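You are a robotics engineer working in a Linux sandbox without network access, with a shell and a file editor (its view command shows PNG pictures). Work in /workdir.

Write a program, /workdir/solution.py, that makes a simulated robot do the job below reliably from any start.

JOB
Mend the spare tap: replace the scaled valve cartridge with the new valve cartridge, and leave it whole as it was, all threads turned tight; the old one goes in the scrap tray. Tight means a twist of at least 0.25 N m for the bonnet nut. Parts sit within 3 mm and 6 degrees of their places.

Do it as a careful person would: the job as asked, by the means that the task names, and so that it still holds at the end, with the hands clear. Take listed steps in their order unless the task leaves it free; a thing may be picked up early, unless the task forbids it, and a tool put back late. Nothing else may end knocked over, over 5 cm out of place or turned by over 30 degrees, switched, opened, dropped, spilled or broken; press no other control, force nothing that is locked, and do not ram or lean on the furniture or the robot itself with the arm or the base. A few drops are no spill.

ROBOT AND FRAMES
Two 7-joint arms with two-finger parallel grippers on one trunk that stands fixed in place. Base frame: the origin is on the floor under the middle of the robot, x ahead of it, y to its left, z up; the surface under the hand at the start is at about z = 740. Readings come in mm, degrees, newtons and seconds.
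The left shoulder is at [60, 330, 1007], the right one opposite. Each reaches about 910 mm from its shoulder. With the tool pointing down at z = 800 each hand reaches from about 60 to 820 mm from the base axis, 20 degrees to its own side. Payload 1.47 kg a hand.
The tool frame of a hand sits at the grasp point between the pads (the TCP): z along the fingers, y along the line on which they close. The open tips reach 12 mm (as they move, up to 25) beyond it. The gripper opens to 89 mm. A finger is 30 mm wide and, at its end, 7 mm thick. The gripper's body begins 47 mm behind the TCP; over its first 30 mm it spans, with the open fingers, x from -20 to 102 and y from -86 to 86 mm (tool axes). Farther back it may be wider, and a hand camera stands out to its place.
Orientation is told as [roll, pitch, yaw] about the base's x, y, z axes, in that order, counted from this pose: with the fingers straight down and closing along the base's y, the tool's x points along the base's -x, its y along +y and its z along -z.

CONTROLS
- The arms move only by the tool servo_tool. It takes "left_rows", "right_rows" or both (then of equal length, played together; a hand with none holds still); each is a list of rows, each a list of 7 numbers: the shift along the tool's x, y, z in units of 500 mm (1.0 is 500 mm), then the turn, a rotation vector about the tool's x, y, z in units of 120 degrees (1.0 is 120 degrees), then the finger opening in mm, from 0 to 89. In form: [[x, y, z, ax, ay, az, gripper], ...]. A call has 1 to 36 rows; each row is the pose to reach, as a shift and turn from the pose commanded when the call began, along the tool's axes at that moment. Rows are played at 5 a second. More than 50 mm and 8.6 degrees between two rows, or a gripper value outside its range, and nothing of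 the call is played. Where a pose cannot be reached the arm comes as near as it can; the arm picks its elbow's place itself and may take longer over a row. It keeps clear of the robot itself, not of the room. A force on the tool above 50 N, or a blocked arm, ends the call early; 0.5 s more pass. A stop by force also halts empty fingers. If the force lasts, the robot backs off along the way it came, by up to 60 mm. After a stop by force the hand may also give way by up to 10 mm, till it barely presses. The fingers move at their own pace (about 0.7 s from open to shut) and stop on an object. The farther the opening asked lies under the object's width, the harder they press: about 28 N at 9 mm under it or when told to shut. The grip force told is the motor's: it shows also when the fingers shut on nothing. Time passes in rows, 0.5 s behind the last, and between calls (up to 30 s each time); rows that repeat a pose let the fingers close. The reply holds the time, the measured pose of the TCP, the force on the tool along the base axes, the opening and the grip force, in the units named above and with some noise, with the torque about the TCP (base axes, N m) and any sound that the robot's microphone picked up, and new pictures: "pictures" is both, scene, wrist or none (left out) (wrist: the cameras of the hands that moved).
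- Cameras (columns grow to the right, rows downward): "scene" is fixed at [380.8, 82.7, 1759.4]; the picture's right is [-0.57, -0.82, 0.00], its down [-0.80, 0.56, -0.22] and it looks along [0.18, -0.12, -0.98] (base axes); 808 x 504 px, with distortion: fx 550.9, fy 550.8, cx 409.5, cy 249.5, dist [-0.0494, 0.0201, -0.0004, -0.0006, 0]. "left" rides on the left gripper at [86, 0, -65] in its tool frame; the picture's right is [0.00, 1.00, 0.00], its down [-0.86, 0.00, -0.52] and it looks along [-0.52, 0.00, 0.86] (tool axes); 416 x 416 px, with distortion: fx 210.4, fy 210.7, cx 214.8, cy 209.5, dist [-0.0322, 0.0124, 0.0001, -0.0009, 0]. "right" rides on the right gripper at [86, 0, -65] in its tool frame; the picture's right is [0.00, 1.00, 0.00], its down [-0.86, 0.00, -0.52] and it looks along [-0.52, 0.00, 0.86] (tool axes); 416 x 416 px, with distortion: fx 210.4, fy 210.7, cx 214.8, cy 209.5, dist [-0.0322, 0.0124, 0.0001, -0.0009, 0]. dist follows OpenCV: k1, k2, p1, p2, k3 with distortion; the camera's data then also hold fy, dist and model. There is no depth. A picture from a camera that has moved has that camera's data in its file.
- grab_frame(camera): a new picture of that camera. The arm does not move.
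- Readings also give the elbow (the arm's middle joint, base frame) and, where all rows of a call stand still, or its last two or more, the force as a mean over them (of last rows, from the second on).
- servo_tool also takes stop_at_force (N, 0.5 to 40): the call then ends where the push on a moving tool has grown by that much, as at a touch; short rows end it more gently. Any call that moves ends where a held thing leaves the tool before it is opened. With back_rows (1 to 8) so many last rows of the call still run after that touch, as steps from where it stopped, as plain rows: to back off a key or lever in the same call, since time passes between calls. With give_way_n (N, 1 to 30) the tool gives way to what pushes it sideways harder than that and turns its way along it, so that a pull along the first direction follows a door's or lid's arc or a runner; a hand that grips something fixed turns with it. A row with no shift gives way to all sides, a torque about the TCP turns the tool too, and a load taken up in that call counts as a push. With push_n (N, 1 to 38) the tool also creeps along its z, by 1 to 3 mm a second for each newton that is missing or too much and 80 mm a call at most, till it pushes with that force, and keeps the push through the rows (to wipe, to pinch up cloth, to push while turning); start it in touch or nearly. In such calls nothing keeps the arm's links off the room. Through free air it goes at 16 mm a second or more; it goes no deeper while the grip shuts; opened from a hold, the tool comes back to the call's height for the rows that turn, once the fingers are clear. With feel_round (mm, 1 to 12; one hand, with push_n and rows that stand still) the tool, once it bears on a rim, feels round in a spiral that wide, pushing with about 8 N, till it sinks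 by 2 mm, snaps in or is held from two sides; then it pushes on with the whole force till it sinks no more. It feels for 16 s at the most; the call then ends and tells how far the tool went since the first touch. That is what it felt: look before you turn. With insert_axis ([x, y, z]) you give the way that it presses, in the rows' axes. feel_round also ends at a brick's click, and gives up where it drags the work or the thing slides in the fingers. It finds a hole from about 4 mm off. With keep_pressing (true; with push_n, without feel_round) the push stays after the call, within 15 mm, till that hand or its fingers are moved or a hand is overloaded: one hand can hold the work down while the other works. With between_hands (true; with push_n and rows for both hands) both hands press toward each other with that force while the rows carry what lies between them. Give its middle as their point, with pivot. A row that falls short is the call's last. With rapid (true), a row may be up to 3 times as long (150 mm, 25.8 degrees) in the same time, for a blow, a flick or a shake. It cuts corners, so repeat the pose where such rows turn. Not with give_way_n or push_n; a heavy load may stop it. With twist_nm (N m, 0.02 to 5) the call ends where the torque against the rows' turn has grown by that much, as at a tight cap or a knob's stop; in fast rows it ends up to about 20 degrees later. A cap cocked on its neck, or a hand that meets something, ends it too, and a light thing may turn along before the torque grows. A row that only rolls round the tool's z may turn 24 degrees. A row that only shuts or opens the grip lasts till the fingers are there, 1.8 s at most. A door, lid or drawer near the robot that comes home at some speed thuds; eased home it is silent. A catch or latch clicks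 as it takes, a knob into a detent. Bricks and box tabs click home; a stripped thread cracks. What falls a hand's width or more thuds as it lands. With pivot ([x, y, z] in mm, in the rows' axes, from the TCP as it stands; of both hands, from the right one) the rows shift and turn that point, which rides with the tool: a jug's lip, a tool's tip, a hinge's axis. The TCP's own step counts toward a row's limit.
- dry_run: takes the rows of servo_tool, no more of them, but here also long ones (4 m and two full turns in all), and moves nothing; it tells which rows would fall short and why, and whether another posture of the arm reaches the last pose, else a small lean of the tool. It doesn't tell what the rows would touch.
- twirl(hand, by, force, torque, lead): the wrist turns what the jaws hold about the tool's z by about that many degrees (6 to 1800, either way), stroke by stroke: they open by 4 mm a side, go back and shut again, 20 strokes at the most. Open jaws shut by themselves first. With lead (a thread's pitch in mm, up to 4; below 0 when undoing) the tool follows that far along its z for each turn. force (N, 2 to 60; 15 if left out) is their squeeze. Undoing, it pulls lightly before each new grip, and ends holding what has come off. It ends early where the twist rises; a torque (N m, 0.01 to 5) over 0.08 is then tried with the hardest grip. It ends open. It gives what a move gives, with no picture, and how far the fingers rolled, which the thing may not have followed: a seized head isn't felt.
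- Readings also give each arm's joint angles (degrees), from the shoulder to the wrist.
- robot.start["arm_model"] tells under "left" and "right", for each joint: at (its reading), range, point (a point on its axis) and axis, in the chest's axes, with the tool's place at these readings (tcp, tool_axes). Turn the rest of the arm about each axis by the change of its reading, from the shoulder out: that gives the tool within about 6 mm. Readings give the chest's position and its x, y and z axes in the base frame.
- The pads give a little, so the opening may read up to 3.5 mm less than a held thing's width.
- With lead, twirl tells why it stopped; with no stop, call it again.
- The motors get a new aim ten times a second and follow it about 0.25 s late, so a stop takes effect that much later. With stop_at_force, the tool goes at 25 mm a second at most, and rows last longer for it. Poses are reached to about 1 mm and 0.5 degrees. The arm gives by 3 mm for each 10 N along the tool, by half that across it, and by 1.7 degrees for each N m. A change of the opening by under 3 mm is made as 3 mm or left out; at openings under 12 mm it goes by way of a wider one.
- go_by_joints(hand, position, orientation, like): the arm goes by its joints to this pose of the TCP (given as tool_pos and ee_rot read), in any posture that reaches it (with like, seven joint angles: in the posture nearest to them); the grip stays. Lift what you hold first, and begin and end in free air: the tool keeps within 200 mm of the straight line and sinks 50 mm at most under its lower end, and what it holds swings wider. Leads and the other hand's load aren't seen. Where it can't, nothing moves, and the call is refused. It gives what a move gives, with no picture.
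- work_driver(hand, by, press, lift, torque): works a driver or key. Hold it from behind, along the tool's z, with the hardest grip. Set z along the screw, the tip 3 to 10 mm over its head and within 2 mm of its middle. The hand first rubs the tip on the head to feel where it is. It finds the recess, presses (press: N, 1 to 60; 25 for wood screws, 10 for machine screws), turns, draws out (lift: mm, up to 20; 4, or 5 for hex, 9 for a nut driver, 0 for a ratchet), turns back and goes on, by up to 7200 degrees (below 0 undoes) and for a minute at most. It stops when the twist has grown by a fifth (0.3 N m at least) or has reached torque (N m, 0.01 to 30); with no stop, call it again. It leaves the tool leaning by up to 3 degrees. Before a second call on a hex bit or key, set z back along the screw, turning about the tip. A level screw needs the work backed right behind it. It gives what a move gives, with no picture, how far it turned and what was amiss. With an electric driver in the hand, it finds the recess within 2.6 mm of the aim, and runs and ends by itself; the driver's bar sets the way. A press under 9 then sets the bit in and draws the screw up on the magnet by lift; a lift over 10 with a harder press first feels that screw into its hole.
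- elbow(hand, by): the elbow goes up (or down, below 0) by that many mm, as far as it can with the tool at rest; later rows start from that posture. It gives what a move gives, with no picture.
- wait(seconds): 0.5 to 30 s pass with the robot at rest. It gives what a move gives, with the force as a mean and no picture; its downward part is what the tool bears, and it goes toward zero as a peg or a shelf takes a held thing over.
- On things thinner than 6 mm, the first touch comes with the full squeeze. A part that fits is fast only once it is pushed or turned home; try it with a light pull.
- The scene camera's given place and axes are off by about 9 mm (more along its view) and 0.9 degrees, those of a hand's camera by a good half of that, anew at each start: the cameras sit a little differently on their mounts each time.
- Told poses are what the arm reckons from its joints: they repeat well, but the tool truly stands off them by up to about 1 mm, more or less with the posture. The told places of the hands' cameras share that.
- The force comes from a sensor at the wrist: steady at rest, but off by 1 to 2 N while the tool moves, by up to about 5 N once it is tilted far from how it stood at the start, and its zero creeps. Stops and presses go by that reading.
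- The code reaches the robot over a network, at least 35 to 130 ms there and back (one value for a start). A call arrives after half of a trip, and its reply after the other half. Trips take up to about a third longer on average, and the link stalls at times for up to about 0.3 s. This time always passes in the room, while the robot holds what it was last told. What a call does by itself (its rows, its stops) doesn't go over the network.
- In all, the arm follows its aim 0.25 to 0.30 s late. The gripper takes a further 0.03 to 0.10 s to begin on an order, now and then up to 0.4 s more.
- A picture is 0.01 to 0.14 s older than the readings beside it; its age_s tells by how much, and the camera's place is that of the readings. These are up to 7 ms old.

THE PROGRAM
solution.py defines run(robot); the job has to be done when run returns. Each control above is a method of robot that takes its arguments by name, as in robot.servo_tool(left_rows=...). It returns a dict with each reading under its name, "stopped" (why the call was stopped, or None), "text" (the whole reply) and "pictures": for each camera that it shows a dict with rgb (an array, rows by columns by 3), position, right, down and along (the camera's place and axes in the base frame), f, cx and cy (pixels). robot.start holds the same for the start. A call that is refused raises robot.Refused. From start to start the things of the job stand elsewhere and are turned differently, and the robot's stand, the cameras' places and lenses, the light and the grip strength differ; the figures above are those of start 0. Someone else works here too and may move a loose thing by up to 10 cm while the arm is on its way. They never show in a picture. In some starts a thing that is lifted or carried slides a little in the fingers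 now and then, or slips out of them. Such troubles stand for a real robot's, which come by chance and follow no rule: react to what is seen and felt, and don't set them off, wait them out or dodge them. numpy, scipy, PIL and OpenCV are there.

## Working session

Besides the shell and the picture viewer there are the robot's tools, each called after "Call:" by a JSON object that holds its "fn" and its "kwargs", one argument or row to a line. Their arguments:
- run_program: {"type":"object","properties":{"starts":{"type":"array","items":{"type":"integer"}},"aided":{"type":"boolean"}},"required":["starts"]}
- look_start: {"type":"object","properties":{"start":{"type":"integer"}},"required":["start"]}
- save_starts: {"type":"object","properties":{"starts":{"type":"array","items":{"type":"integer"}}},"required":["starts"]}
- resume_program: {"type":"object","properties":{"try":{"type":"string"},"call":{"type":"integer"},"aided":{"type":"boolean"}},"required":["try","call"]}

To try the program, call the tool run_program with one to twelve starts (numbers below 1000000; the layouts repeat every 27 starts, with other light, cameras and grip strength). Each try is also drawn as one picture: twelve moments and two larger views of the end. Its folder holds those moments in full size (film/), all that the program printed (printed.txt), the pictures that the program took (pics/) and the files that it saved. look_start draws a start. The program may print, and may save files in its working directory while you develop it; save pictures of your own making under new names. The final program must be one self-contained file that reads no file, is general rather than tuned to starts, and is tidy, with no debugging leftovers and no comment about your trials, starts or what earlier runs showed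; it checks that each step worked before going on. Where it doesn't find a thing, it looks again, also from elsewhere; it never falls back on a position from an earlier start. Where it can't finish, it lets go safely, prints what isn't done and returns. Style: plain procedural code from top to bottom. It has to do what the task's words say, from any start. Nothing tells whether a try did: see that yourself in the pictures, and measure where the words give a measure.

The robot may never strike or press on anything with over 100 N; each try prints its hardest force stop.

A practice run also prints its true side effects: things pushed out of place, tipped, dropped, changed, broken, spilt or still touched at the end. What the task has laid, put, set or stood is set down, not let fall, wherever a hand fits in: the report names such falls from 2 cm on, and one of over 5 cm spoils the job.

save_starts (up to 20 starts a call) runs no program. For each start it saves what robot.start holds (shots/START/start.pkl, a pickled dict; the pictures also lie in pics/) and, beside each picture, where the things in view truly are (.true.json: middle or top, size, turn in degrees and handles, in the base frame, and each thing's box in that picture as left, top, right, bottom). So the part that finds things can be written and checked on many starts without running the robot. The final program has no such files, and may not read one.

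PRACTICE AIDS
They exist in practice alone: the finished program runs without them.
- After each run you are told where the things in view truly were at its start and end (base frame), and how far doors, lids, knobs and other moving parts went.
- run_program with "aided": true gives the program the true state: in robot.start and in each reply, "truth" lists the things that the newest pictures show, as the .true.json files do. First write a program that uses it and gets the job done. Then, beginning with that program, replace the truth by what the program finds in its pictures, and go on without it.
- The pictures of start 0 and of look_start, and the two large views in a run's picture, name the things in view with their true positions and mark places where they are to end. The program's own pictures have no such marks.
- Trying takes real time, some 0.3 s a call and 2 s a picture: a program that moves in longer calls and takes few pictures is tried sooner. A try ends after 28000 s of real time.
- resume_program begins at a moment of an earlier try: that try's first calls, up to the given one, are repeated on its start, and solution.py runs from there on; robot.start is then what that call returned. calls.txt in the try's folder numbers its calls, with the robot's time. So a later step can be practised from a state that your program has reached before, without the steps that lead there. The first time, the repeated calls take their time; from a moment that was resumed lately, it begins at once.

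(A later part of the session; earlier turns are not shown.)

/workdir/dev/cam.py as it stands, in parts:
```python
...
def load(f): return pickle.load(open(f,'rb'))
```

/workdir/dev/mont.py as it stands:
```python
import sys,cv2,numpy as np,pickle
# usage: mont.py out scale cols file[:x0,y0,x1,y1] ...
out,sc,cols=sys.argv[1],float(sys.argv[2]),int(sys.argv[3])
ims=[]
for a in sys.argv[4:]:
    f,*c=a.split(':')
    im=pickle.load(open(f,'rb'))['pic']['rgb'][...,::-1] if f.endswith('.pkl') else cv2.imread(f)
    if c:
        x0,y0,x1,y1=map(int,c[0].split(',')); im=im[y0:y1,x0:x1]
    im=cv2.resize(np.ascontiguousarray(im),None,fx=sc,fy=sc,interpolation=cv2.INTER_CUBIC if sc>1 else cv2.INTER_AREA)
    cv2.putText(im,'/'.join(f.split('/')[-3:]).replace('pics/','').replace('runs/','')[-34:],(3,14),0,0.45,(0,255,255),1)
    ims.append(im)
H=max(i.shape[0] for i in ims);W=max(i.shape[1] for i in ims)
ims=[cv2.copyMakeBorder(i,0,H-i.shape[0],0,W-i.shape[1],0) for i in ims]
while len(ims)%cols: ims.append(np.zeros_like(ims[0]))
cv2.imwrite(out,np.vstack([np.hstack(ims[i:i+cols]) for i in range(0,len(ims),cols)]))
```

```bash
cd /workdir; ls runs/016_start1/*.pkl | xargs -n1 basename | tr '\n' ' '; A=runs/016_start1; B=runs/016_start2; python3 dev/mont.py view/m.png 0.8 4 $A/survey_left.pkl $A/survey_right.pkl $A/cal0.pkl $A/cal3.pkl $B/survey_left.pkl $B/cal1.pkl $B/cal4.pkl $B/0*_left_old.pkl
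```

```text
001_right_head.pkl 002_right_head.pkl 003_right_head.pkl 004_right_head.pkl 005_right_head.pkl 006_right_head.pkl 007_right_nut.pkl 008_right_nut.pkl 009_right_nut.pkl 010_right_nut.pkl 011_right_nut.pkl 012_right_nut.pkl 013_right_nut.pkl 014_right_old.pkl 015_right_old.pkl 016_right_old.pkl 017_right_old.pkl 018_right_old.pkl 019_right_old.pkl 020_left_old.pkl 021_left_old.pkl 022_left_old.pkl 023_left_old.pkl 024_left_old.pkl 025_left_old.pkl 026_right_new.pkl 027_right_new.pkl 028_right_new.pkl 029_right_new.pkl 030_right_new.pkl 031_right_new.pkl 032_right_nut.pkl 033_right_nut.pkl 034_right_nut.pkl 035_right_nut.pkl cal0.pkl cal1.pkl cal2.pkl cal3.pkl cal4.pkl survey_left.pkl survey_right.pkl survey_scene.pkl 
```

View /workdir/view/m.png

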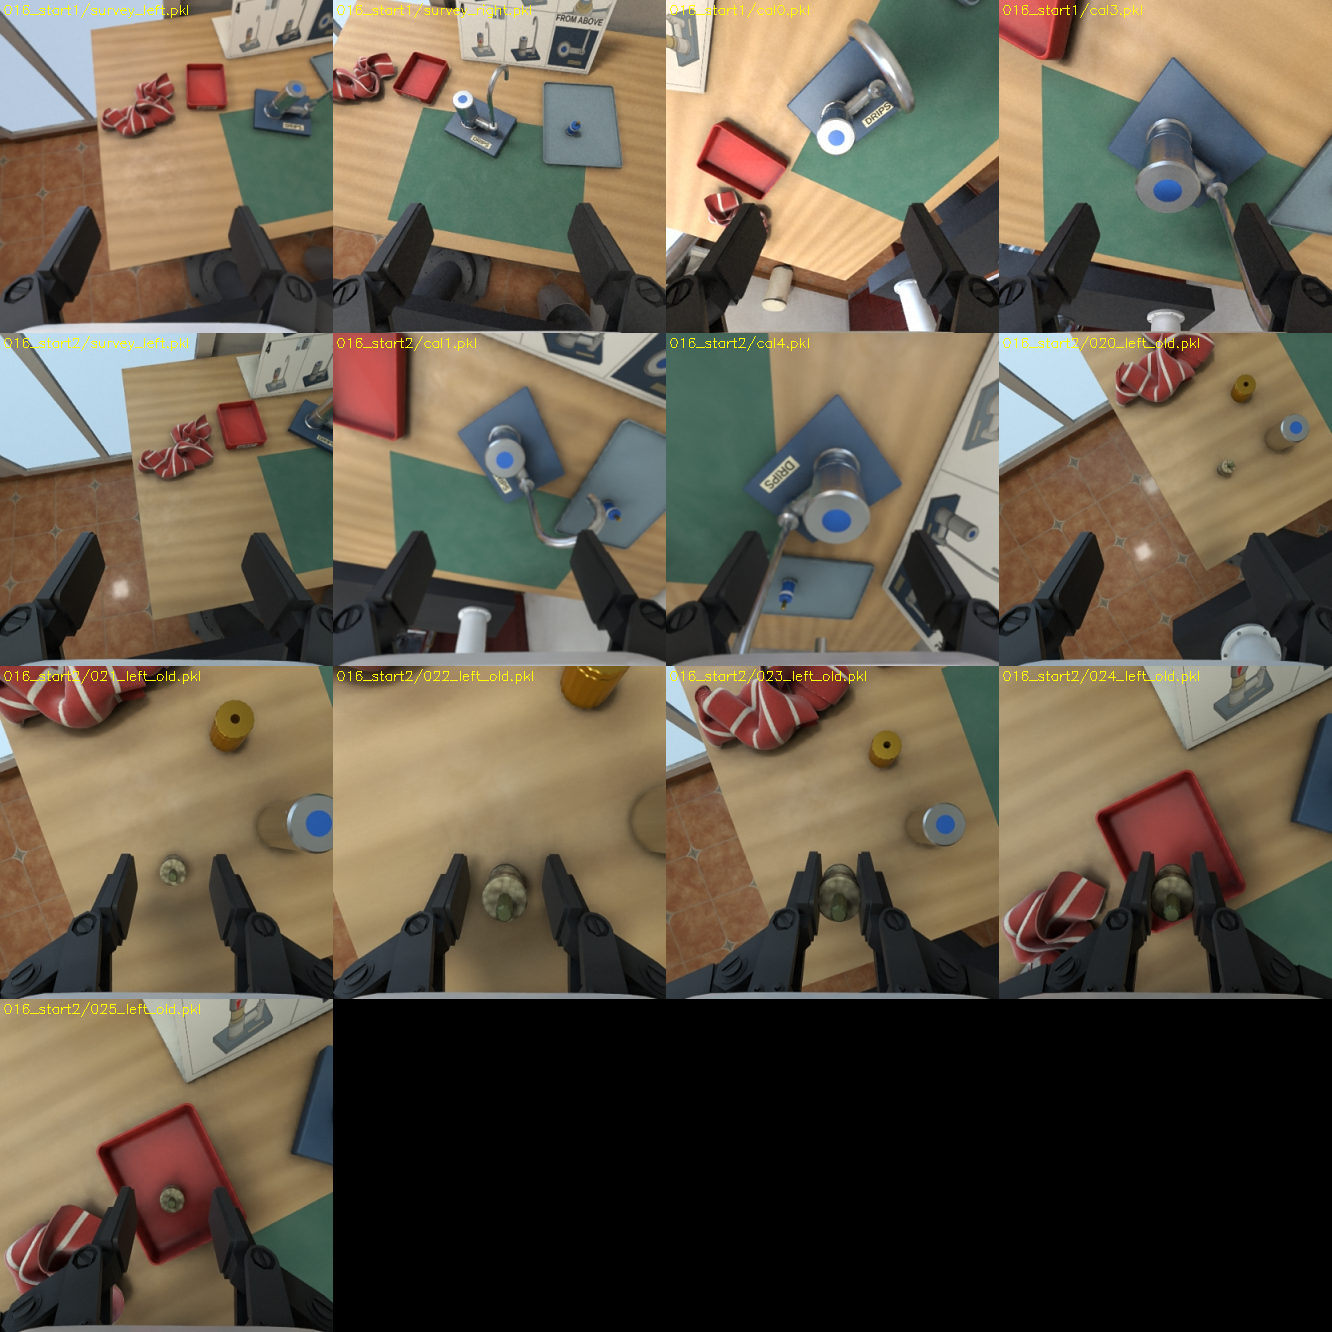

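```bash
cd /workdir; ls; ls dev runs; cat dev/lib.py; cat dev/a2.py
```

```text
dev
pics
runs
shots
solution.py
start0
view
dev:
a1.py
a2.py
cam.py
e1.py
e10.py
e11.py
e12.py
e2.py
e3.py
e4.py
e5.py
e6.py
e7.py
e8.py
e9.py
lib.py
mont.py

runs:
003_start0
004_start0
005_start0
006_start0
007_start0
008_start0
009_start0
010_start0
011_start0
012_start0
013_start0
014_start0
015_start1
015_start2
015_start3
016_start1
016_start2
import numpy as np, cv2, pickle
from scipy.spatial.transform import Rotation as Rot
DOWN = np.diag([-1.0, 1.0, -1.0])
S = {}
def init(robot):
    S['robot']=robot; S['r']=dict(robot.start); S['n']=0
    S['grip']={h:(robot.start[h+'_width']) for h in ('left','right')}
    S['cmd']={}
    for h in ('left','right'):
        if robot.start[h+'_grasp_force']>5: S['grip'][h]=max(0,S['grip'][h]-20)
        S['grip'][h]=min(89,S['grip'][h])
        S['cmd'][h]=pose(h)
def upd(r):
    S['r'].update(r); return r
def rot(roll=0,pitch=0,yaw=0): return Rot.from_euler('xyz',[roll,pitch,yaw],degrees=True).as_matrix()@DOWN
def pose(h):
    r=S['r']; return np.array(r[h+'_tool_pos'],float), rot(*r[h+'_ee_rot'])
def sync(h): S['cmd'][h]=pose(h)
def brief(h,r,tag=''):
    e=pose(h)[0]-S['cmd'][h][0]
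    print(tag,h[0],'t%.0f'%r['clock'],*r[h+'_tool_pos'],'|',*r[h+'_ee_rot'],'| e',*e.round(1),'| F',*r[h+'_contact_force'],'| M',*r[h+'_moment'],'| w',r[h+'_width'],r[h+'_grasp_force'],extra(r))
def extra(r):
    skip=("left_mean","right_mean","left joints allow","right joints allow",'clock','left_tool','left_ee','left_contact','left_moment','left_width','left_grasp','left_joint','left_elbow','right_tool','right_ee','right_contact','right_moment','right_width','right_grasp','right_joint','right_elbow','chest')
    return ' | '.join(l for l in r['text'].split('\n') if not l.startswith(skip))[:500]
def play(h,poses,grips,tag='',**kw):
    p0,R0=S['cmd'][h]
    rows=[[*map(float,R0.T@(p-p0)/500),*map(float,Rot.from_matrix(R0.T@R).as_rotvec(degrees=True)/120),float(g)] for (p,R),g in zip(poses,grips)]
    r=upd(S['robot'].servo_tool(**{h+'_rows':rows},**kw))
    S['cmd'][h]=poses[-1]; S['grip'][h]=grips[-1]
    brief(h,r,tag)
    if r['stopped']: sync(h)
    return r
def move(h,p=None,R=None,grip=None,step=40,turn=8,hold=0,tag='',**kw):
    p0,R0=S['cmd'][h]
    p=p0 if p is None else np.array(p,float); R=R0 if R is None else R
    w=Rot.from_matrix(R0.T@R).as_rotvec(degrees=True)
    n=max(1,int(np.ceil(max(np.linalg.norm(p-p0)/step,np.linalg.norm(w)/turn))))
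    poses=[(p0+(p-p0)*k/n,R0@Rot.from_rotvec(w*k/n,degrees=True).as_matrix()) for k in range(1,n+1)]
    poses+=[poses[-1]]*hold
    g=S['grip'][h] if grip is None else grip
    for i in range(0,len(poses),36):
        r=play(h,poses[i:i+36],[g]*len(poses[i:i+36]),tag,**kw)
        if r['stopped']: break
    return r
def shift(h,d,**kw): return move(h,S['cmd'][h][0]+np.array(d,float),**kw)
def snap(cam,name=None):
    r=S['robot'].grab_frame(camera=cam)
    pic=r['pictures'][cam]
    S['truth']={t['name']:t for t in r.get('truth') or []}
    if name: pickle.dump({'pic':pic,'truth':r.get('truth'),'r':{k:v for k,v in S['r'].items() if k not in('pictures',)}},open(name+'.pkl','wb'))
    return pic
def tr(names=('spare tap','bonnet nut','scaled valve cartridge','tap head','new valve cartridge')):
    print('    ',*['%s %d %d %d y%d t%d;'%(t['name'][:6],*t['centre'],t['yaw'],t['tilt']) for t in S['truth'].values() if t['name'] in names])
CAMP=np.array([86,0,-65.]); CAMA=np.array([-0.52,0,0.856])
def view_pose(target,dist,R):
    return np.array(target,float)-R@(CAMP+CAMA*dist)
SH={'left':np.array([60,330.]),'right':np.array([60,-330.])}
NAMES={'head':'tap head','nut':'bonnet nut','old':'scaled valve cartridge','new':'new valve cartridge'}
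GR={'head':(10,70,51),'nut':(11,58,40),'old':(21,50,25),'new':(21,50,25)}
YAW={}
def az(h,p): return np.degrees(np.arctan2(p[1]-SH[h][1],p[0]-SH[h][0]))
def go(h,p,yaw,tilt=0,**kw):
    y0,t0=YAW.get(h,(0,0)); p0=S['cmd'][h][0]; p=np.array(p,float)
    n=int(max(1,np.ceil(np.linalg.norm(p-p0)/40),np.ceil((abs(yaw-y0)+abs(tilt-t0))/8)))
    ps=[(p0+(p-p0)*k/n,rot(0,t0+(tilt-t0)*k/n,y0+(yaw-y0)*k/n)) for k in range(1,n+1)]
    for i in range(0,n,36):
        r=play(h,ps[i:i+36],[S['grip'][h]]*len(ps[i:i+36]),**kw)
        if r['stopped']: print('STOP'); break
    YAW[h]=(yaw,tilt)
    if np.linalg.norm(p-p0)>60: sync(h)
    return r
def where(h,part):
    S['n']+=1; snap(h,'%03d_%s_%s'%(S['n'],h,part)); t=S['truth'].get(NAMES[part])
    if t is None: snap('scene'); t=S['truth'].get(NAMES[part])
    return t
def inhand(h,part,tag):
    t=where(h,part); p,R=pose(h)
    o=R.T@(np.array(t['centre'])-p)
    print('INHAND',tag[:3],part,*o.round().astype(int),'t%d'%t['tilt']); 
    if S['r'][h+'_width']<GR[part][2]-6: print('LOST',part,t); raise SystemExit
    return o
def travel(h,xy,yaw,z,tilt=0):
    p=S['cmd'][h][0]; y0,t0=YAW.get(h,(0,0))
    go(h,[xy[0],xy[1],max(z,p[2])],yaw,tilt)
    if p[2]>z: go(h,[xy[0],xy[1],z],yaw,tilt)
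def take(h,part,yaw,tilt=0):
    for k in range(3):
        t=where(h,part); c=np.array(t['centre'])
        move(h,grip=GR[part][1])
        travel(h,c,yaw,c[2]+GR[part][0]+55,tilt)
        t=where(h,part)
        if np.linalg.norm(np.array(t['centre'])-c)<3: break
        print('MOVED',part,c,t['centre'])
    move(h,c+[0,0,GR[part][0]-(12 if tilt else 0)],stop_at_force=6,hold=1)
    t=where(h,part)
    if np.linalg.norm(np.array(t['centre'])-c)>3: print('MOVED LATE',part,c,t['centre'])
    move(h,grip=0)
def put(h,part,xy,yaw,tilt=0,z=880):
    travel(h,xy,yaw,z,tilt); inhand(h,part,'carried')
    go(h,[xy[0],xy[1],815],yaw,tilt)
    move(h,[xy[0],xy[1],750],stop_at_force=3)
    move(h,grip=GR[part][1]); shift(h,[0,0,80]); where(h,part)
def pull(h,part):
    z0=pose(h)[0][2]; fmax=0
    for k in range(25):
        F=np.array(S['r'][h+'_contact_force'])
        r=shift(h,[0.25*F[0],0.25*F[1],2.0],hold=1); fmax=max(fmax,-r[h+'_contact_force'][2])
        if pose(h)[0][2]>z0+6 and r[h+'_contact_force'][2]>-3: break
    print('PULL',part,fmax,'grip',r[h+'_grasp_force']); snap(h); tr()
def axis(h):
    for n in ('tap head','bonnet nut','new valve cartridge','scaled valve cartridge'):
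        t=S['truth'].get(n)
        if t and t['centre'][2]>810 and t['centre'][2]<828: return np.array(t['centre'][:2])
def run(robot):
    try: job(robot)
    except SystemExit: snap('scene'); tr()
def job(robot):
    init(robot); T={t['name']:t for t in robot.start['truth']}
    h='right'; ty=T['spare tap']['yaw']; A=np.array(T['tap head']['centre'][:2]); tc=np.array(T['spare tap']['centre'][:2])
    back=-np.array([np.cos(np.radians(ty)),np.sin(np.radians(ty))])
    C=np.array(T['new valve cartridge']['centre'][:2])
    spots=[]
    for x in range(430,620,10):
        for y in range(-400,260,10):
            p=np.array([x,y])
            if np.linalg.norm(p-tc)>190 and np.linalg.norm(p-C)>160 and np.linalg.norm(p-T['scrap']['top'][:2])>170 and np.linalg.norm(p-SH['right'])<640: spots.append(p)
    spots.sort(key=lambda p:-p[1]+p[0]); P=[]
    for p in spots:
        if all(np.linalg.norm(p-q)>120 for q in P): P.append(p)
    print('SPOTS',P)
    for hh,sg in (('left',1),('right',-1)):
        r=upd(robot.go_by_joints(hand=hh,position=[420,sg*250,1100],orientation=[0,45,sg*170],like=[12,-30,0,60,0,50,0])); sync(hh); YAW[hh]=(sg*170,45); brief(hh,r); print(r[hh+'_joint angles'],r[hh+'_elbow'])
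    for c in ('left','right','scene'): snap(c,'survey_'+c)
    go('left',[300,380,1080],150)
    near=A+(SH[h]-A)/np.linalg.norm(SH[h]-A)*max(0,np.linalg.norm(SH[h]-A)-650)
    for k,y in enumerate((-260,-170,-80)):
        go(h,[*near,1000],y+az(h,A)); snap(h,'cal%d'%k)
    go(h,[*near,1000],ty)
    def approach(z):
        go(h,[*(A+back*20+(SH[h]-A)*0.08),1010],ty); go(h,[*(A+back*20+(SH[h]-A)*0.04),930],ty); go(h,[*A,z],ty)
    def leave():
        go(h,[*A,900],ty); go(h,[*(A+back*20+(SH[h]-A)*0.04),930],ty); go(h,[*(A+back*20+(SH[h]-A)*0.08),1020],ty)
    def up(): go(h,S['cmd'][h][0]*[1,1,0]+[0,0,1020],YAW[h][0])
    approach(900)
    for k,y in enumerate((-50,50 if ty+50-az(h,A)<-15 else 15)):
        go(h,[*A,895],ty+y); snap(h,'cal%d'%(k+3))
    take(h,'head',ty); pull(h,'head'); 
    t=S['truth']['spare tap']; A=np.array(t['centre'][:2])+A-tc; tc=np.array(t['centre'][:2])
    leave(); inhand(h,'head','left tap'); put(h,'head',P[1],-120); up()
    approach(890); take(h,'nut',ty); A=S['cmd'][h][0][:2]; z=S['cmd'][h][0][2]
    hi=min(ty+55,az(h,A)-15); lo=ty-55; sw=hi-lo
    def stroke(z,y0,y1,**kw):
        ps=[(np.array([*A,z]),rot(0,0,y)) for y in [S['ycur']]*1+list(np.linspace(S['ycur'],y0,6)[1:])+[y0]*2]
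        gs=[50]*7+[0]
        n=int(np.ceil(abs(y1-y0)/kw.pop('rate',20)))
        ps+=[(np.array([*A,z+(y-y0)*1.5/360]),rot(0,0,y)) for y in np.linspace(y0,y1,n+1)[1:]]; gs+=[0]*n
        S['ycur']=y1
        return play(h,ps,gs,'turn',**kw)
    S['ycur']=ty
    for k in range(16):
        r=stroke(z,lo,hi,rate=8 if k==0 else 20); z+=sw*1.5/360
        if (k+1)*sw<1000: continue
        r=shift(h,[0,0,4],hold=2)
        if pose(h)[0][2]>z+2.5: break
        shift(h,[0,0,-4])
    print('STROKES',k,(k+1)*sw); YAW[h]=(hi,0); where(h,'nut')
    leave(); inhand(h,'nut','left tap'); put(h,'nut',P[2],-120); up()
    approach(890); take(h,'old',ty); A=S['cmd'][h][0][:2]; pull(h,'old')
    leave(); inhand(h,'old','left tap'); put(h,'old',P[0],-120); up()
    go(h,[380,-330,1020],-120)
    L='left'; go(L,[400,330,1000],150,30); take(L,'old',180+az(L,P[0]),30); shift(L,[0,0,120]); inhand(L,'old','lifted')
    snap('scene'); sc=np.array(S['truth']['scrap']['top'][:2]); sc=sc+(SH[L]-sc)/np.linalg.norm(SH[L]-sc)*15
    put(L,'old',sc,180+az(L,sc),30,z=860); go(L,[330,380,1000],150,0)
    take(h,'new',-120); shift(h,[0,0,100]); inhand(h,'new','lifted')
    go(h,[*(C+(SH[h]-C)*.15),1030],-120); approach(880); o=inhand(h,'new','at tap')
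    t=S['truth']['spare tap']; A=np.array(t['centre'][:2])+A*0+np.array(Rot.from_euler('z',t['yaw'],degrees=True).apply([-30.3,-6.3,0])[:2])
    def insert(part,z):
        o=inhand(h,part,'insert'); d=(pose(h)[1]@o)[:2]
        shift(h,[*(A-d-pose(h)[0][:2]),0],hold=1)
        r=move(h,[*S['cmd'][h][0][:2],z],stop_at_force=4); snap(h); tr()
    insert('new',830); move(h,grip=50); leave()
    take(h,'nut',-120); up(); approach(890); insert('nut',820)
    if S['truth']['bonnet nut']['centre'][2]>828: print('NUT HIGH'); return
    z=pose(h)[0][2]; S['ycur']=ty
    for k in range(16):
        late=(k+1)*sw>900
        r=stroke(z,hi,lo,rate=6 if late else 20,**({'twist_nm':0.25})); z-=sw*1.5/360
        if r['stopped']: print('TWIST',k*sw+(hi-r[h+'_ee_rot'][2])%360,r[h+'_moment'][2]); break
    print('TIGHT',k); snap(h); tr(); YAW[h]=(S['r'][h+'_ee_rot'][2],0)
    if YAW[h][0]>90: YAW[h]=(YAW[h][0]-360,0)
    move(h,grip=55); leave()
    take(h,'head',-120); up(); approach(900); insert('head',830)
    move(h,grip=70); shift(h,[0,0,50]); where(h,'head'); move(h,grip=0); move(h,[*A,870],stop_at_force=3); fmax=0
    for k in range(25):
        F=np.array(S['r'][h+'_contact_force'])
        r=shift(h,[0.25*F[0],0.25*F[1],-2.5],hold=1)
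        if 'snap' in r['text'] or r[h+'_contact_force'][2]>40: break
        fmax=r[h+'_contact_force'][2]
    print('SNAP',fmax); shift(h,[0,0,30]); leave(); snap(h); tr()
```

```bash
cd /workdir; cat dev/cam.py dev/mont.py; ls runs/016_start1 runs/016_start1/* | head -120; nproc; free -g; python3 -c "import numpy, scipy, cv2; print(numpy.__version__, scipy.__version__, cv2.__version__)"
```

```text
import numpy as np, cv2, pickle
def project(pic,P):
    P=np.asarray(P,float)-pic['position']
    x=P@pic['right']; y=P@pic['down']; z=P@pic['along']
    x=x/z;y=y/z;k1,k2,p1,p2,k3=pic['dist'];r2=x*x+y*y;f=1+r2*(k1+r2*(k2+r2*k3))
    return np.stack([(x*f+2*p1*x*y+p2*(r2+2*x*x))*pic['f']+pic['cx'],(y*f+p1*(r2+2*y*y)+2*p2*x*y)*pic['fy']+pic['cy']],-1)
def ortho(pic,o,u,v,us,vs):
    U,V=np.meshgrid(us,vs)
    P=np.array(o)+U[...,None]*np.array(u)+V[...,None]*np.array(v)
    q=project(pic,P).astype(np.float32)
    return cv2.remap(np.ascontiguousarray(pic['rgb'][...,::-1]),q[...,0],q[...,1],cv2.INTER_CUBIC)
def grid(im,us,vs,st=20):
    im=im.copy()
    for i,u in enumerate(us):
        if abs(u%st)<1e-6: cv2.line(im,(i,0),(i,im.shape[0]),(0,0,255) if u==0 else (0,200,255),1); cv2.putText(im,'%d'%u,(i+2,12),0,0.35,(255,0,0),1)
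    for i,v in enumerate(vs):
        if abs(v%st)<1e-6: cv2.line(im,(0,i),(im.shape[1],i),(0,0,255) if v==0 else (0,200,255),1); cv2.putText(im,'%d'%v,(2,i-2),0,0.35,(255,0,0),1)
    return im
def load(f): return pickle.load(open(f,'rb'))
import sys,cv2,numpy as np,pickle
# usage: mont.py out scale cols file[:x0,y0,x1,y1] ...
out,sc,cols=sys.argv[1],float(sys.argv[2]),int(sys.argv[3])
ims=[]
for a in sys.argv[4:]:
    f,*c=a.split(':')
    im=pickle.load(open(f,'rb'))['pic']['rgb'][...,::-1] if f.endswith('.pkl') else cv2.imread(f)
    if c:
        x0,y0,x1,y1=map(int,c[0].split(',')); im=im[y0:y1,x0:x1]
    im=cv2.resize(np.ascontiguousarray(im),None,fx=sc,fy=sc,interpolation=cv2.INTER_CUBIC if sc>1 else cv2.INTER_AREA)
    cv2.putText(im,'/'.join(f.split('/')[-3:]).replace('pics/','').replace('runs/','')[-34:],(3,14),0,0.45,(0,255,255),1)
    ims.append(im)
H=max(i.shape[0] for i in ims);W=max(i.shape[1] for i in ims)
ims=[cv2.copyMakeBorder(i,0,H-i.shape[0],0,W-i.shape[1],0) for i in ims]
while len(ims)%cols: ims.append(np.zeros_like(ims[0]))
cv2.imwrite(out,np.vstack([np.hstack(ims[i:i+cols]) for i in range(0,len(ims),cols)]))
runs/016_start1/001_right_head.pkl
runs/016_start1/002_right_head.pkl
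runs/016_start1/003_right_head.pkl
runs/016_start1/004_right_head.pkl
runs/016_start1/005_right_head.pkl
runs/016_start1/006_right_head.pkl
runs/016_start1/007_right_nut.pkl
runs/016_start1/008_right_nut.pkl
runs/016_start1/009_right_nut.pkl
runs/016_start1/010_right_nut.pkl
runs/016_start1/011_right_nut.pkl
runs/016_start1/012_right_nut.pkl
runs/016_start1/013_right_nut.pkl
runs/016_start1/014_right_old.pkl
runs/016_start1/015_right_old.pkl
runs/016_start1/016_right_old.pkl
runs/016_start1/017_right_old.pkl
runs/016_start1/018_right_old.pkl
runs/016_start1/019_right_old.pkl
runs/016_start1/020_left_old.pkl
runs/016_start1/021_left_old.pkl
runs/016_start1/022_left_old.pkl
runs/016_start1/023_left_old.pkl
runs/016_start1/024_left_old.pkl
runs/016_start1/025_left_old.pkl
runs/016_start1/026_right_new.pkl
runs/016_start1/027_right_new.pkl
runs/016_start1/028_right_new.pkl
runs/016_start1/029_right_new.pkl
runs/016_start1/030_right_new.pkl
runs/016_start1/031_right_new.pkl
runs/016_start1/032_right_nut.pkl
runs/016_start1/033_right_nut.pkl
runs/016_start1/034_right_nut.pkl
runs/016_start1/035_right_nut.pkl
runs/016_start1/cal0.pkl
runs/016_start1/cal1.pkl
runs/016_start1/cal2.pkl
runs/016_start1/cal3.pkl
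runs/016_start1/cal4.pkl
runs/016_start1/calls.txt
runs/016_start1/film.png
runs/016_start1/printed.txt
runs/016_start1/solution.py
runs/016_start1/survey_left.pkl
runs/016_start1/survey_right.pkl
runs/016_start1/survey_scene.pkl

runs/016_start1:
001_right_head.pkl
002_right_head.pkl
003_right_head.pkl
004_right_head.pkl
005_right_head.pkl
006_right_head.pkl
007_right_nut.pkl
008_right_nut.pkl
009_right_nut.pkl
010_right_nut.pkl
011_right_nut.pkl
012_right_nut.pkl
013_right_nut.pkl
014_right_old.pkl
015_right_old.pkl
016_right_old.pkl
017_right_old.pkl
018_right_old.pkl
019_right_old.pkl
020_left_old.pkl
021_left_old.pkl
022_left_old.pkl
023_left_old.pkl
024_left_old.pkl
025_left_old.pkl
026_right_new.pkl
027_right_new.pkl
028_right_new.pkl
029_right_new.pkl
030_right_new.pkl
031_right_new.pkl
032_right_nut.pkl
033_right_nut.pkl
034_right_nut.pkl
035_right_nut.pkl
cal0.pkl
cal1.pkl
cal2.pkl
cal3.pkl
cal4.pkl
calls.txt
film
film.png
pics
printed.txt
solution.py
survey_left.pkl
survey_right.pkl
survey_scene.pkl

runs/016_start1/film:
00_0s.png
01_14s.png
02_31s.png
03_50s.png
04_67s.png
05_95s.png
06_112s.png
07_135s.png
08_160s.png
09_189s.png
10_224s.png
11_240s.png

runs/016_start1/pics:
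000_left.json
000_left.png
000_right.json
000_right.png
000_scene.json
000_scene.png
2
               total        used        free      shared  buff/cache   available
Mem:               3           0           3           0           0           3
Swap:              0           0           0
2.3.5 1.16.1 4.12.0
```

```bash
cd /workdir; R=runs/016_start2; ls $R | tr '\n' ' '; python3 dev/mont.py view/m.png 1 4 $R/survey_left.pkl $R/survey_right.pkl $R/cal0.pkl $R/cal1.pkl $R/cal3.pkl $R/001_right_head.pkl $R/003_right_head.pkl $R/004_right_head.pkl $R/007_right_nut.pkl $R/009_right_nut.pkl $R/011_right_nut.pkl $R/015_right_old.pkl; tail -5 $R/printed.txt | cut -c1-300
```

```text
001_right_head.pkl 002_right_head.pkl 003_right_head.pkl 004_right_head.pkl 005_right_head.pkl 006_right_head.pkl 007_right_nut.pkl 008_right_nut.pkl 009_right_nut.pkl 010_right_nut.pkl 011_right_nut.pkl 012_right_nut.pkl 013_right_nut.pkl 014_right_old.pkl 015_right_old.pkl 016_right_old.pkl 017_right_old.pkl 018_right_old.pkl 019_right_old.pkl 020_left_old.pkl 021_left_old.pkl 022_left_old.pkl 023_left_old.pkl 024_left_old.pkl 025_left_old.pkl 026_right_new.pkl 027_right_new.pkl 028_right_new.pkl 029_right_new.pkl 030_right_new.pkl 031_right_new.pkl 032_right_nut.pkl 033_right_nut.pkl 034_right_nut.pkl 035_right_nut.pkl cal0.pkl cal1.pkl cal2.pkl cal3.pkl cal4.pkl calls.txt film film.png pics printed.txt solution.py survey_left.pkl survey_right.pkl survey_scene.pkl INHAND ins nut 1 0 11 t0
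 r t264 718.3 -255.0 889.8 | 0.0 0.2 -133.0 | e 0.2 -0.9 -0.2 | F -0.1 0.4 -0.8 | M -0.06 -0.02 0.0 | w 40.0 27.3 
 r t268 718.4 -255.2 840.3 | 0.0 0.2 -133.1 | e 0.3 -1.1 20.3 | F -0.2 0.4 0.5 | M -0.05 0.0 0.0 | w 40.0 28.2 stopped in row 2 (right hand): the force on the tool changed by as much as was asked; the commanded pose now lies on the row's line, as far along as the tool got
     spare  703 -281 845 y-133 t0; new va 719 -254 820 y76 t0; bonnet 719 -255 829 y-166 t1; scaled 734 -15 772 y-127 t0;
NUT HIGH
```

View /workdir/view/m.png

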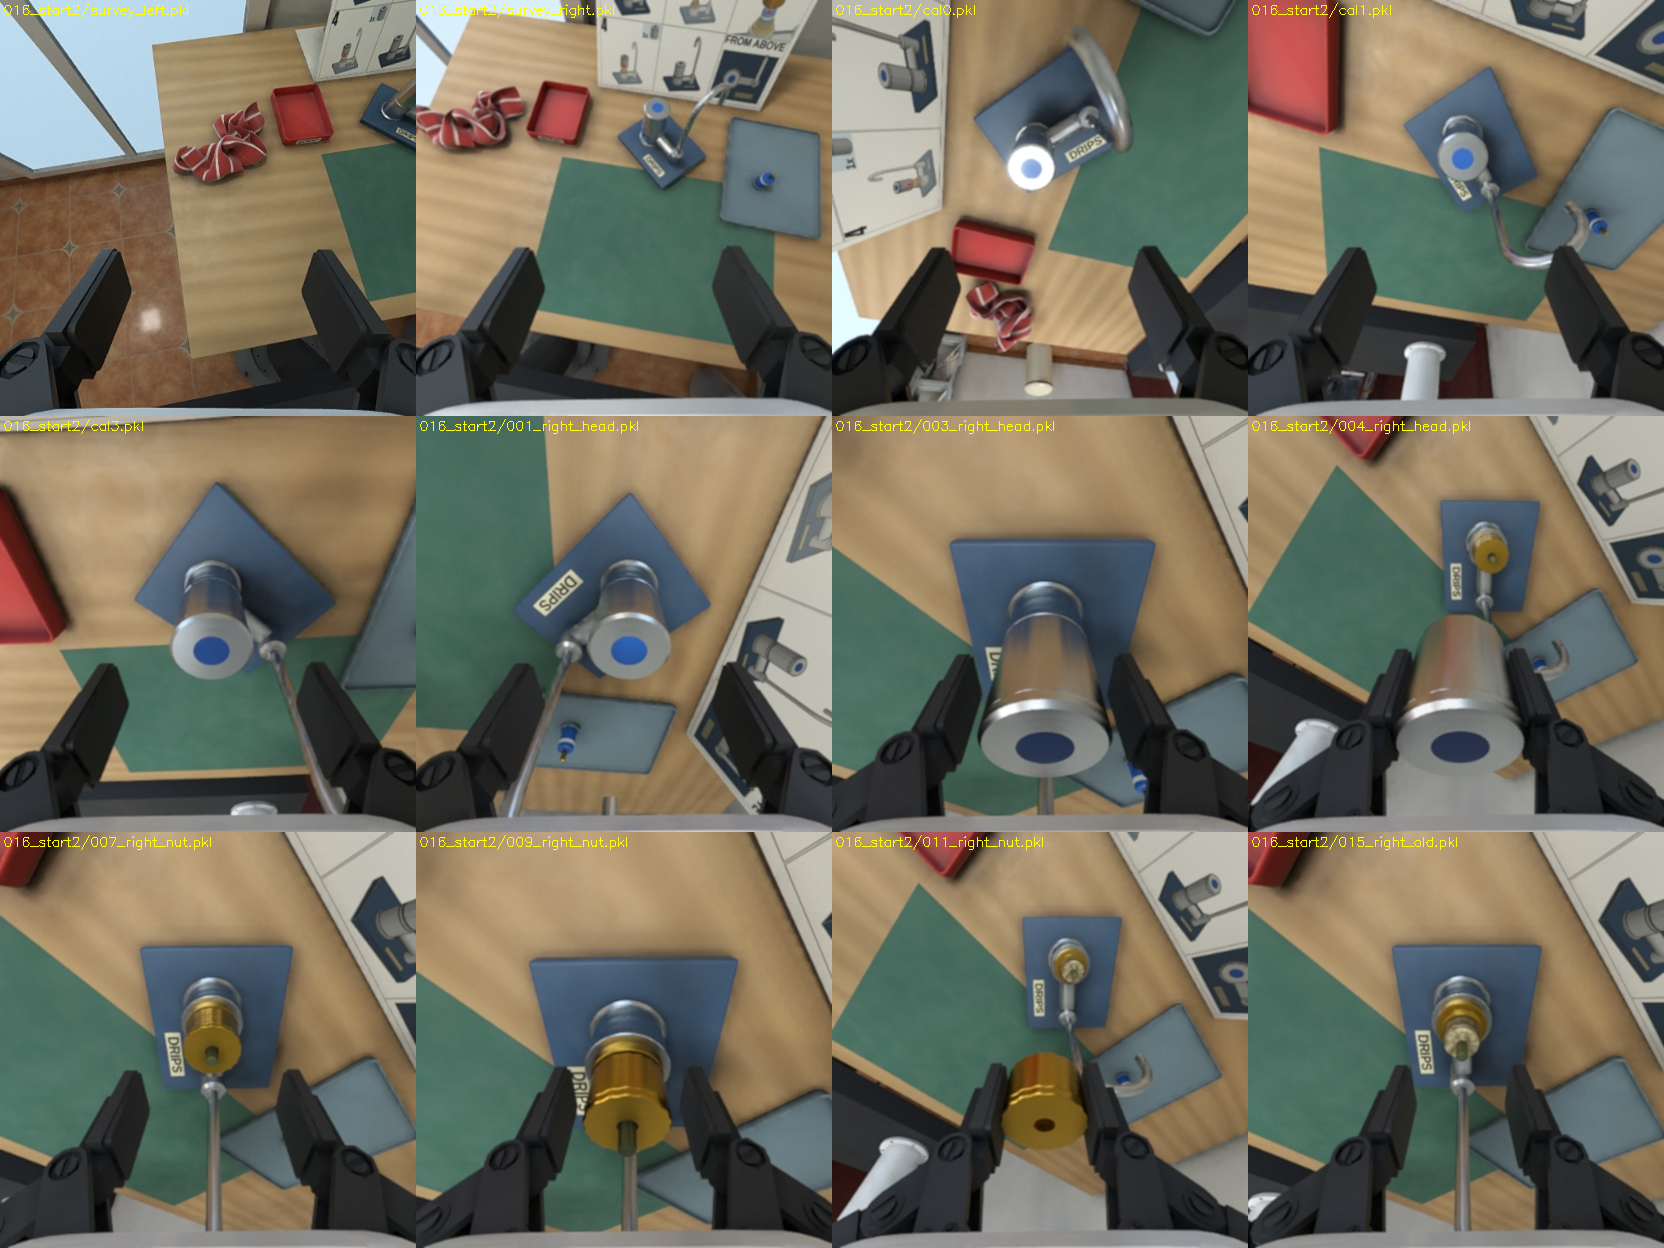

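```bash
cd /workdir; python3 dev/mont.py view/m.png 0.5 4 $(for s in 0 2 3 5 7 9 11 13 16 18 20 22 23 24 25 26; do ls shots/$s/pics/*scene.png; done)
```

```text
(no output)
```

View /workdir/view/m.png

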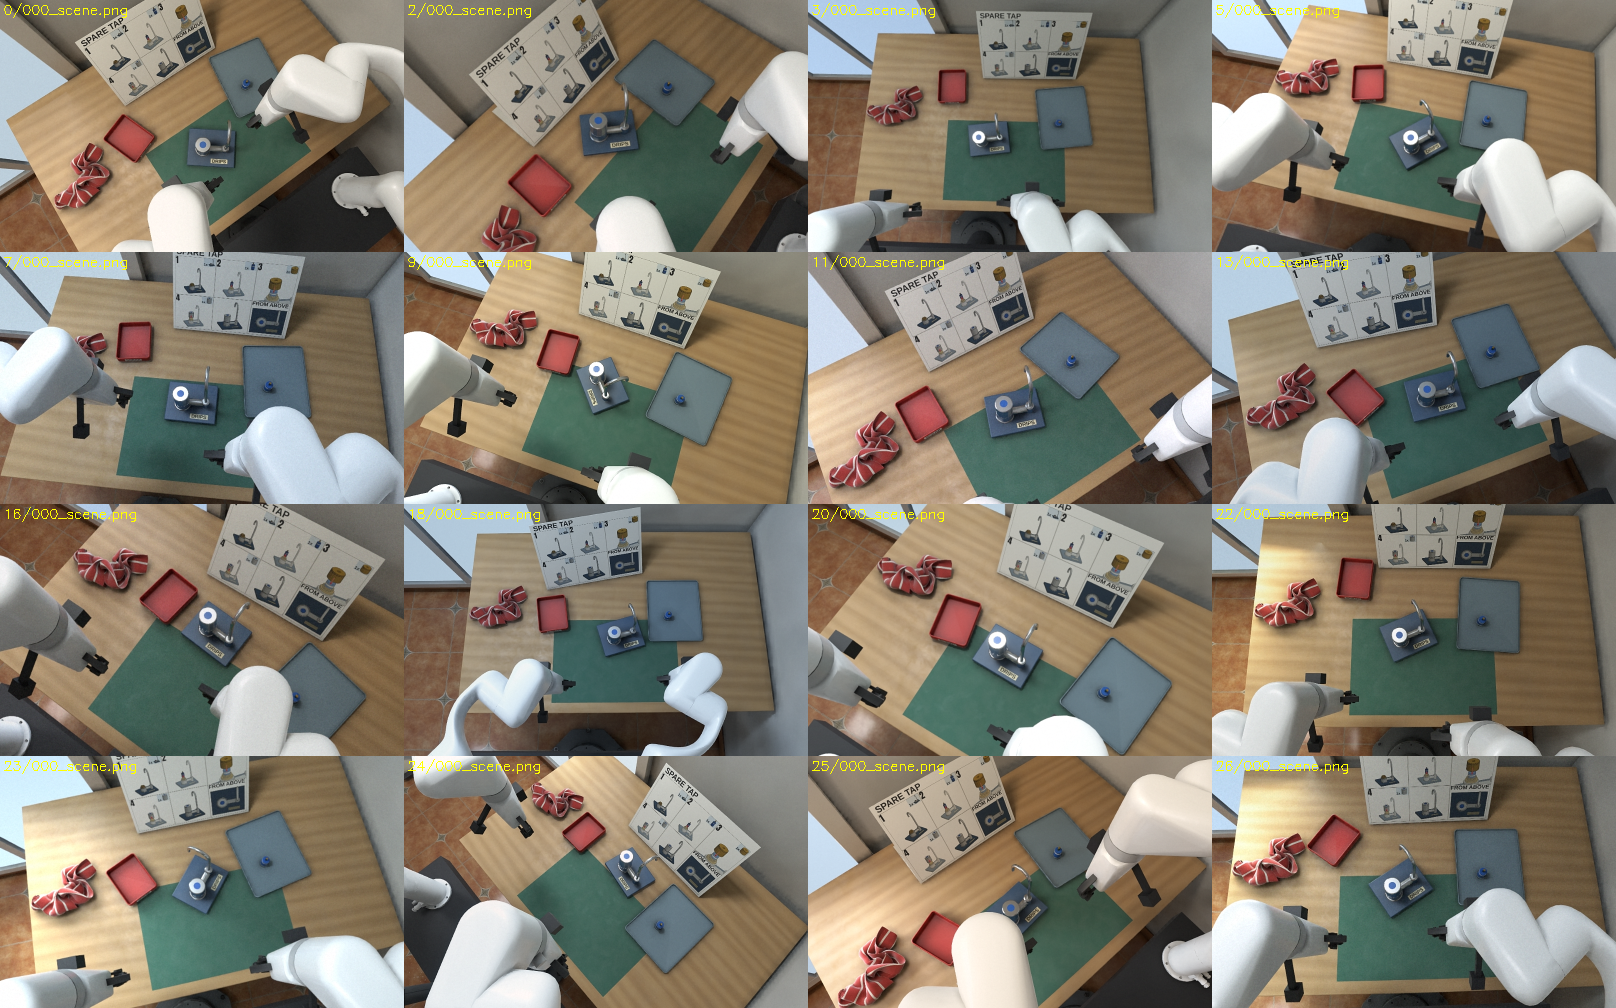

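```bash
cd /workdir; R=runs/016_start2; python3 dev/mont.py view/m.png 1 4 $R/006_right_head.pkl $R/013_right_nut.pkl $R/017_right_old.pkl $R/019_right_old.pkl $R/021_left_old.pkl $R/024_left_old.pkl $R/027_right_new.pkl $R/028_right_new.pkl $R/030_right_new.pkl $R/031_right_new.pkl $R/033_right_nut.pkl $R/035_right_nut.pkl; python3 - <<'E'
import pickle
d=pickle.load(open('/workdir/runs/016_start2/031_right_new.pkl','rb'))
for t in d['truth']: print(t)
print({k:v for k,v in d['pic'].items() if k!='rgb'})
print(d['r'].keys())
E
```

```text
{'name': 'spare tap', 'centre': [703.0, -281.0, 845.0], 'size': [170.0, 139.0, 211.0], 'yaw': -133.0, 'tilt': 0, 'foot_top_z': [740.0, 951.0]}
{'name': 'new valve cartridge', 'centre': [720.0, -254.0, 858.0], 'size': [25.0, 25.0, 56.0], 'yaw': 75.0, 'tilt': 0, 'foot_top_z': [830.0, 886.0]}
{'name': 'bonnet nut', 'centre': [550.0, 79.0, 754.0], 'size': [40.0, 40.0, 29.0], 'yaw': -153.0, 'tilt': 0, 'foot_top_z': [740.0, 769.0]}
{'name': 'scaled valve cartridge', 'centre': [734.0, -15.0, 772.0], 'size': [25.0, 25.0, 56.0], 'yaw': -127.0, 'tilt': 0, 'foot_top_z': [744.0, 800.0]}
{'name': 'scrap', 'top': [747.0, -22.0, 744.0], 'size': [114.0, 144.0], 'yaw': -91.0}
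{'name': 'tap leaflet', 'centre': [945.0, -305.0, 873.0], 'size': [420.0, 193.0, 265.0], 'yaw': -90.0, 'tilt': 0, 'foot_top_z': [740.0, 1005.0]}
{'name': 'scrap tray', 'centre': [747.0, -22.0, 755.0], 'size': [120.0, 150.0, 30.0], 'yaw': -91.0, 'tilt': 0, 'foot_top_z': [740.0, 770.0]}
{'name': 'spares tray', 'centre': [678.0, -548.0, 746.0], 'size': [225.0, 270.0, 12.0], 'yaw': -92.0, 'tilt': 0, 'foot_top_z': [740.0, 752.0]}
{'name': 'red tea towel', 'centre': [686.0, 176.0, 762.0], 'corners': [[614.0, 246.0, 762.0], [647.0, 90.0, 768.0], [781.0, 89.0, 784.0], [658.0, 313.0, 745.0]], 'top_z': 808.0, 'own_corners': [[726.0, 158.0, 741.0], [781.0, 89.0, 784.0], [626.0, 151.0, 741.0], [687.0, 293.0, 741.0]], 'lies_open': 0.21}
{'position': array([ 778.1, -189.7,  943.5]), 'right': array([ 0.7338, -0.6794,  0.0023]), 'down': array([-0.5827, -0.6275,  0.5165]), 'along': array([-0.3495, -0.3804, -0.8563]), 'f': 210.4, 'cx': 214.8, 'cy': 209.5, 'fy': 210.7, 'dist': array([-0.0322,  0.0124,  0.0001, -0.0009,  0.    ]), 'model': 'radial', 'age_s': 0.086}
dict_keys(['stopped', 'text', 'clock', 'left_tool_pos', 'left_ee_rot', 'left_contact_force', 'left_moment', 'left_width', 'left_grasp_force', 'left_joint angles', 'left_elbow', 'right_tool_pos', 'right_ee_rot', 'right_contact_force', 'right_moment', 'right_width', 'right_grasp_force', 'right_joint angles', 'right_elbow', 'chest position', 'chest axes', 'truth', 'arm_model', "left joints allow a turn about the tool's z of", "right joints allow a turn about the tool's z of", 'left_mean force', 'right_mean force', 'heard', 'stopped in row 2 (right hand)', 'stopped in row 2 (left hand)'])
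```

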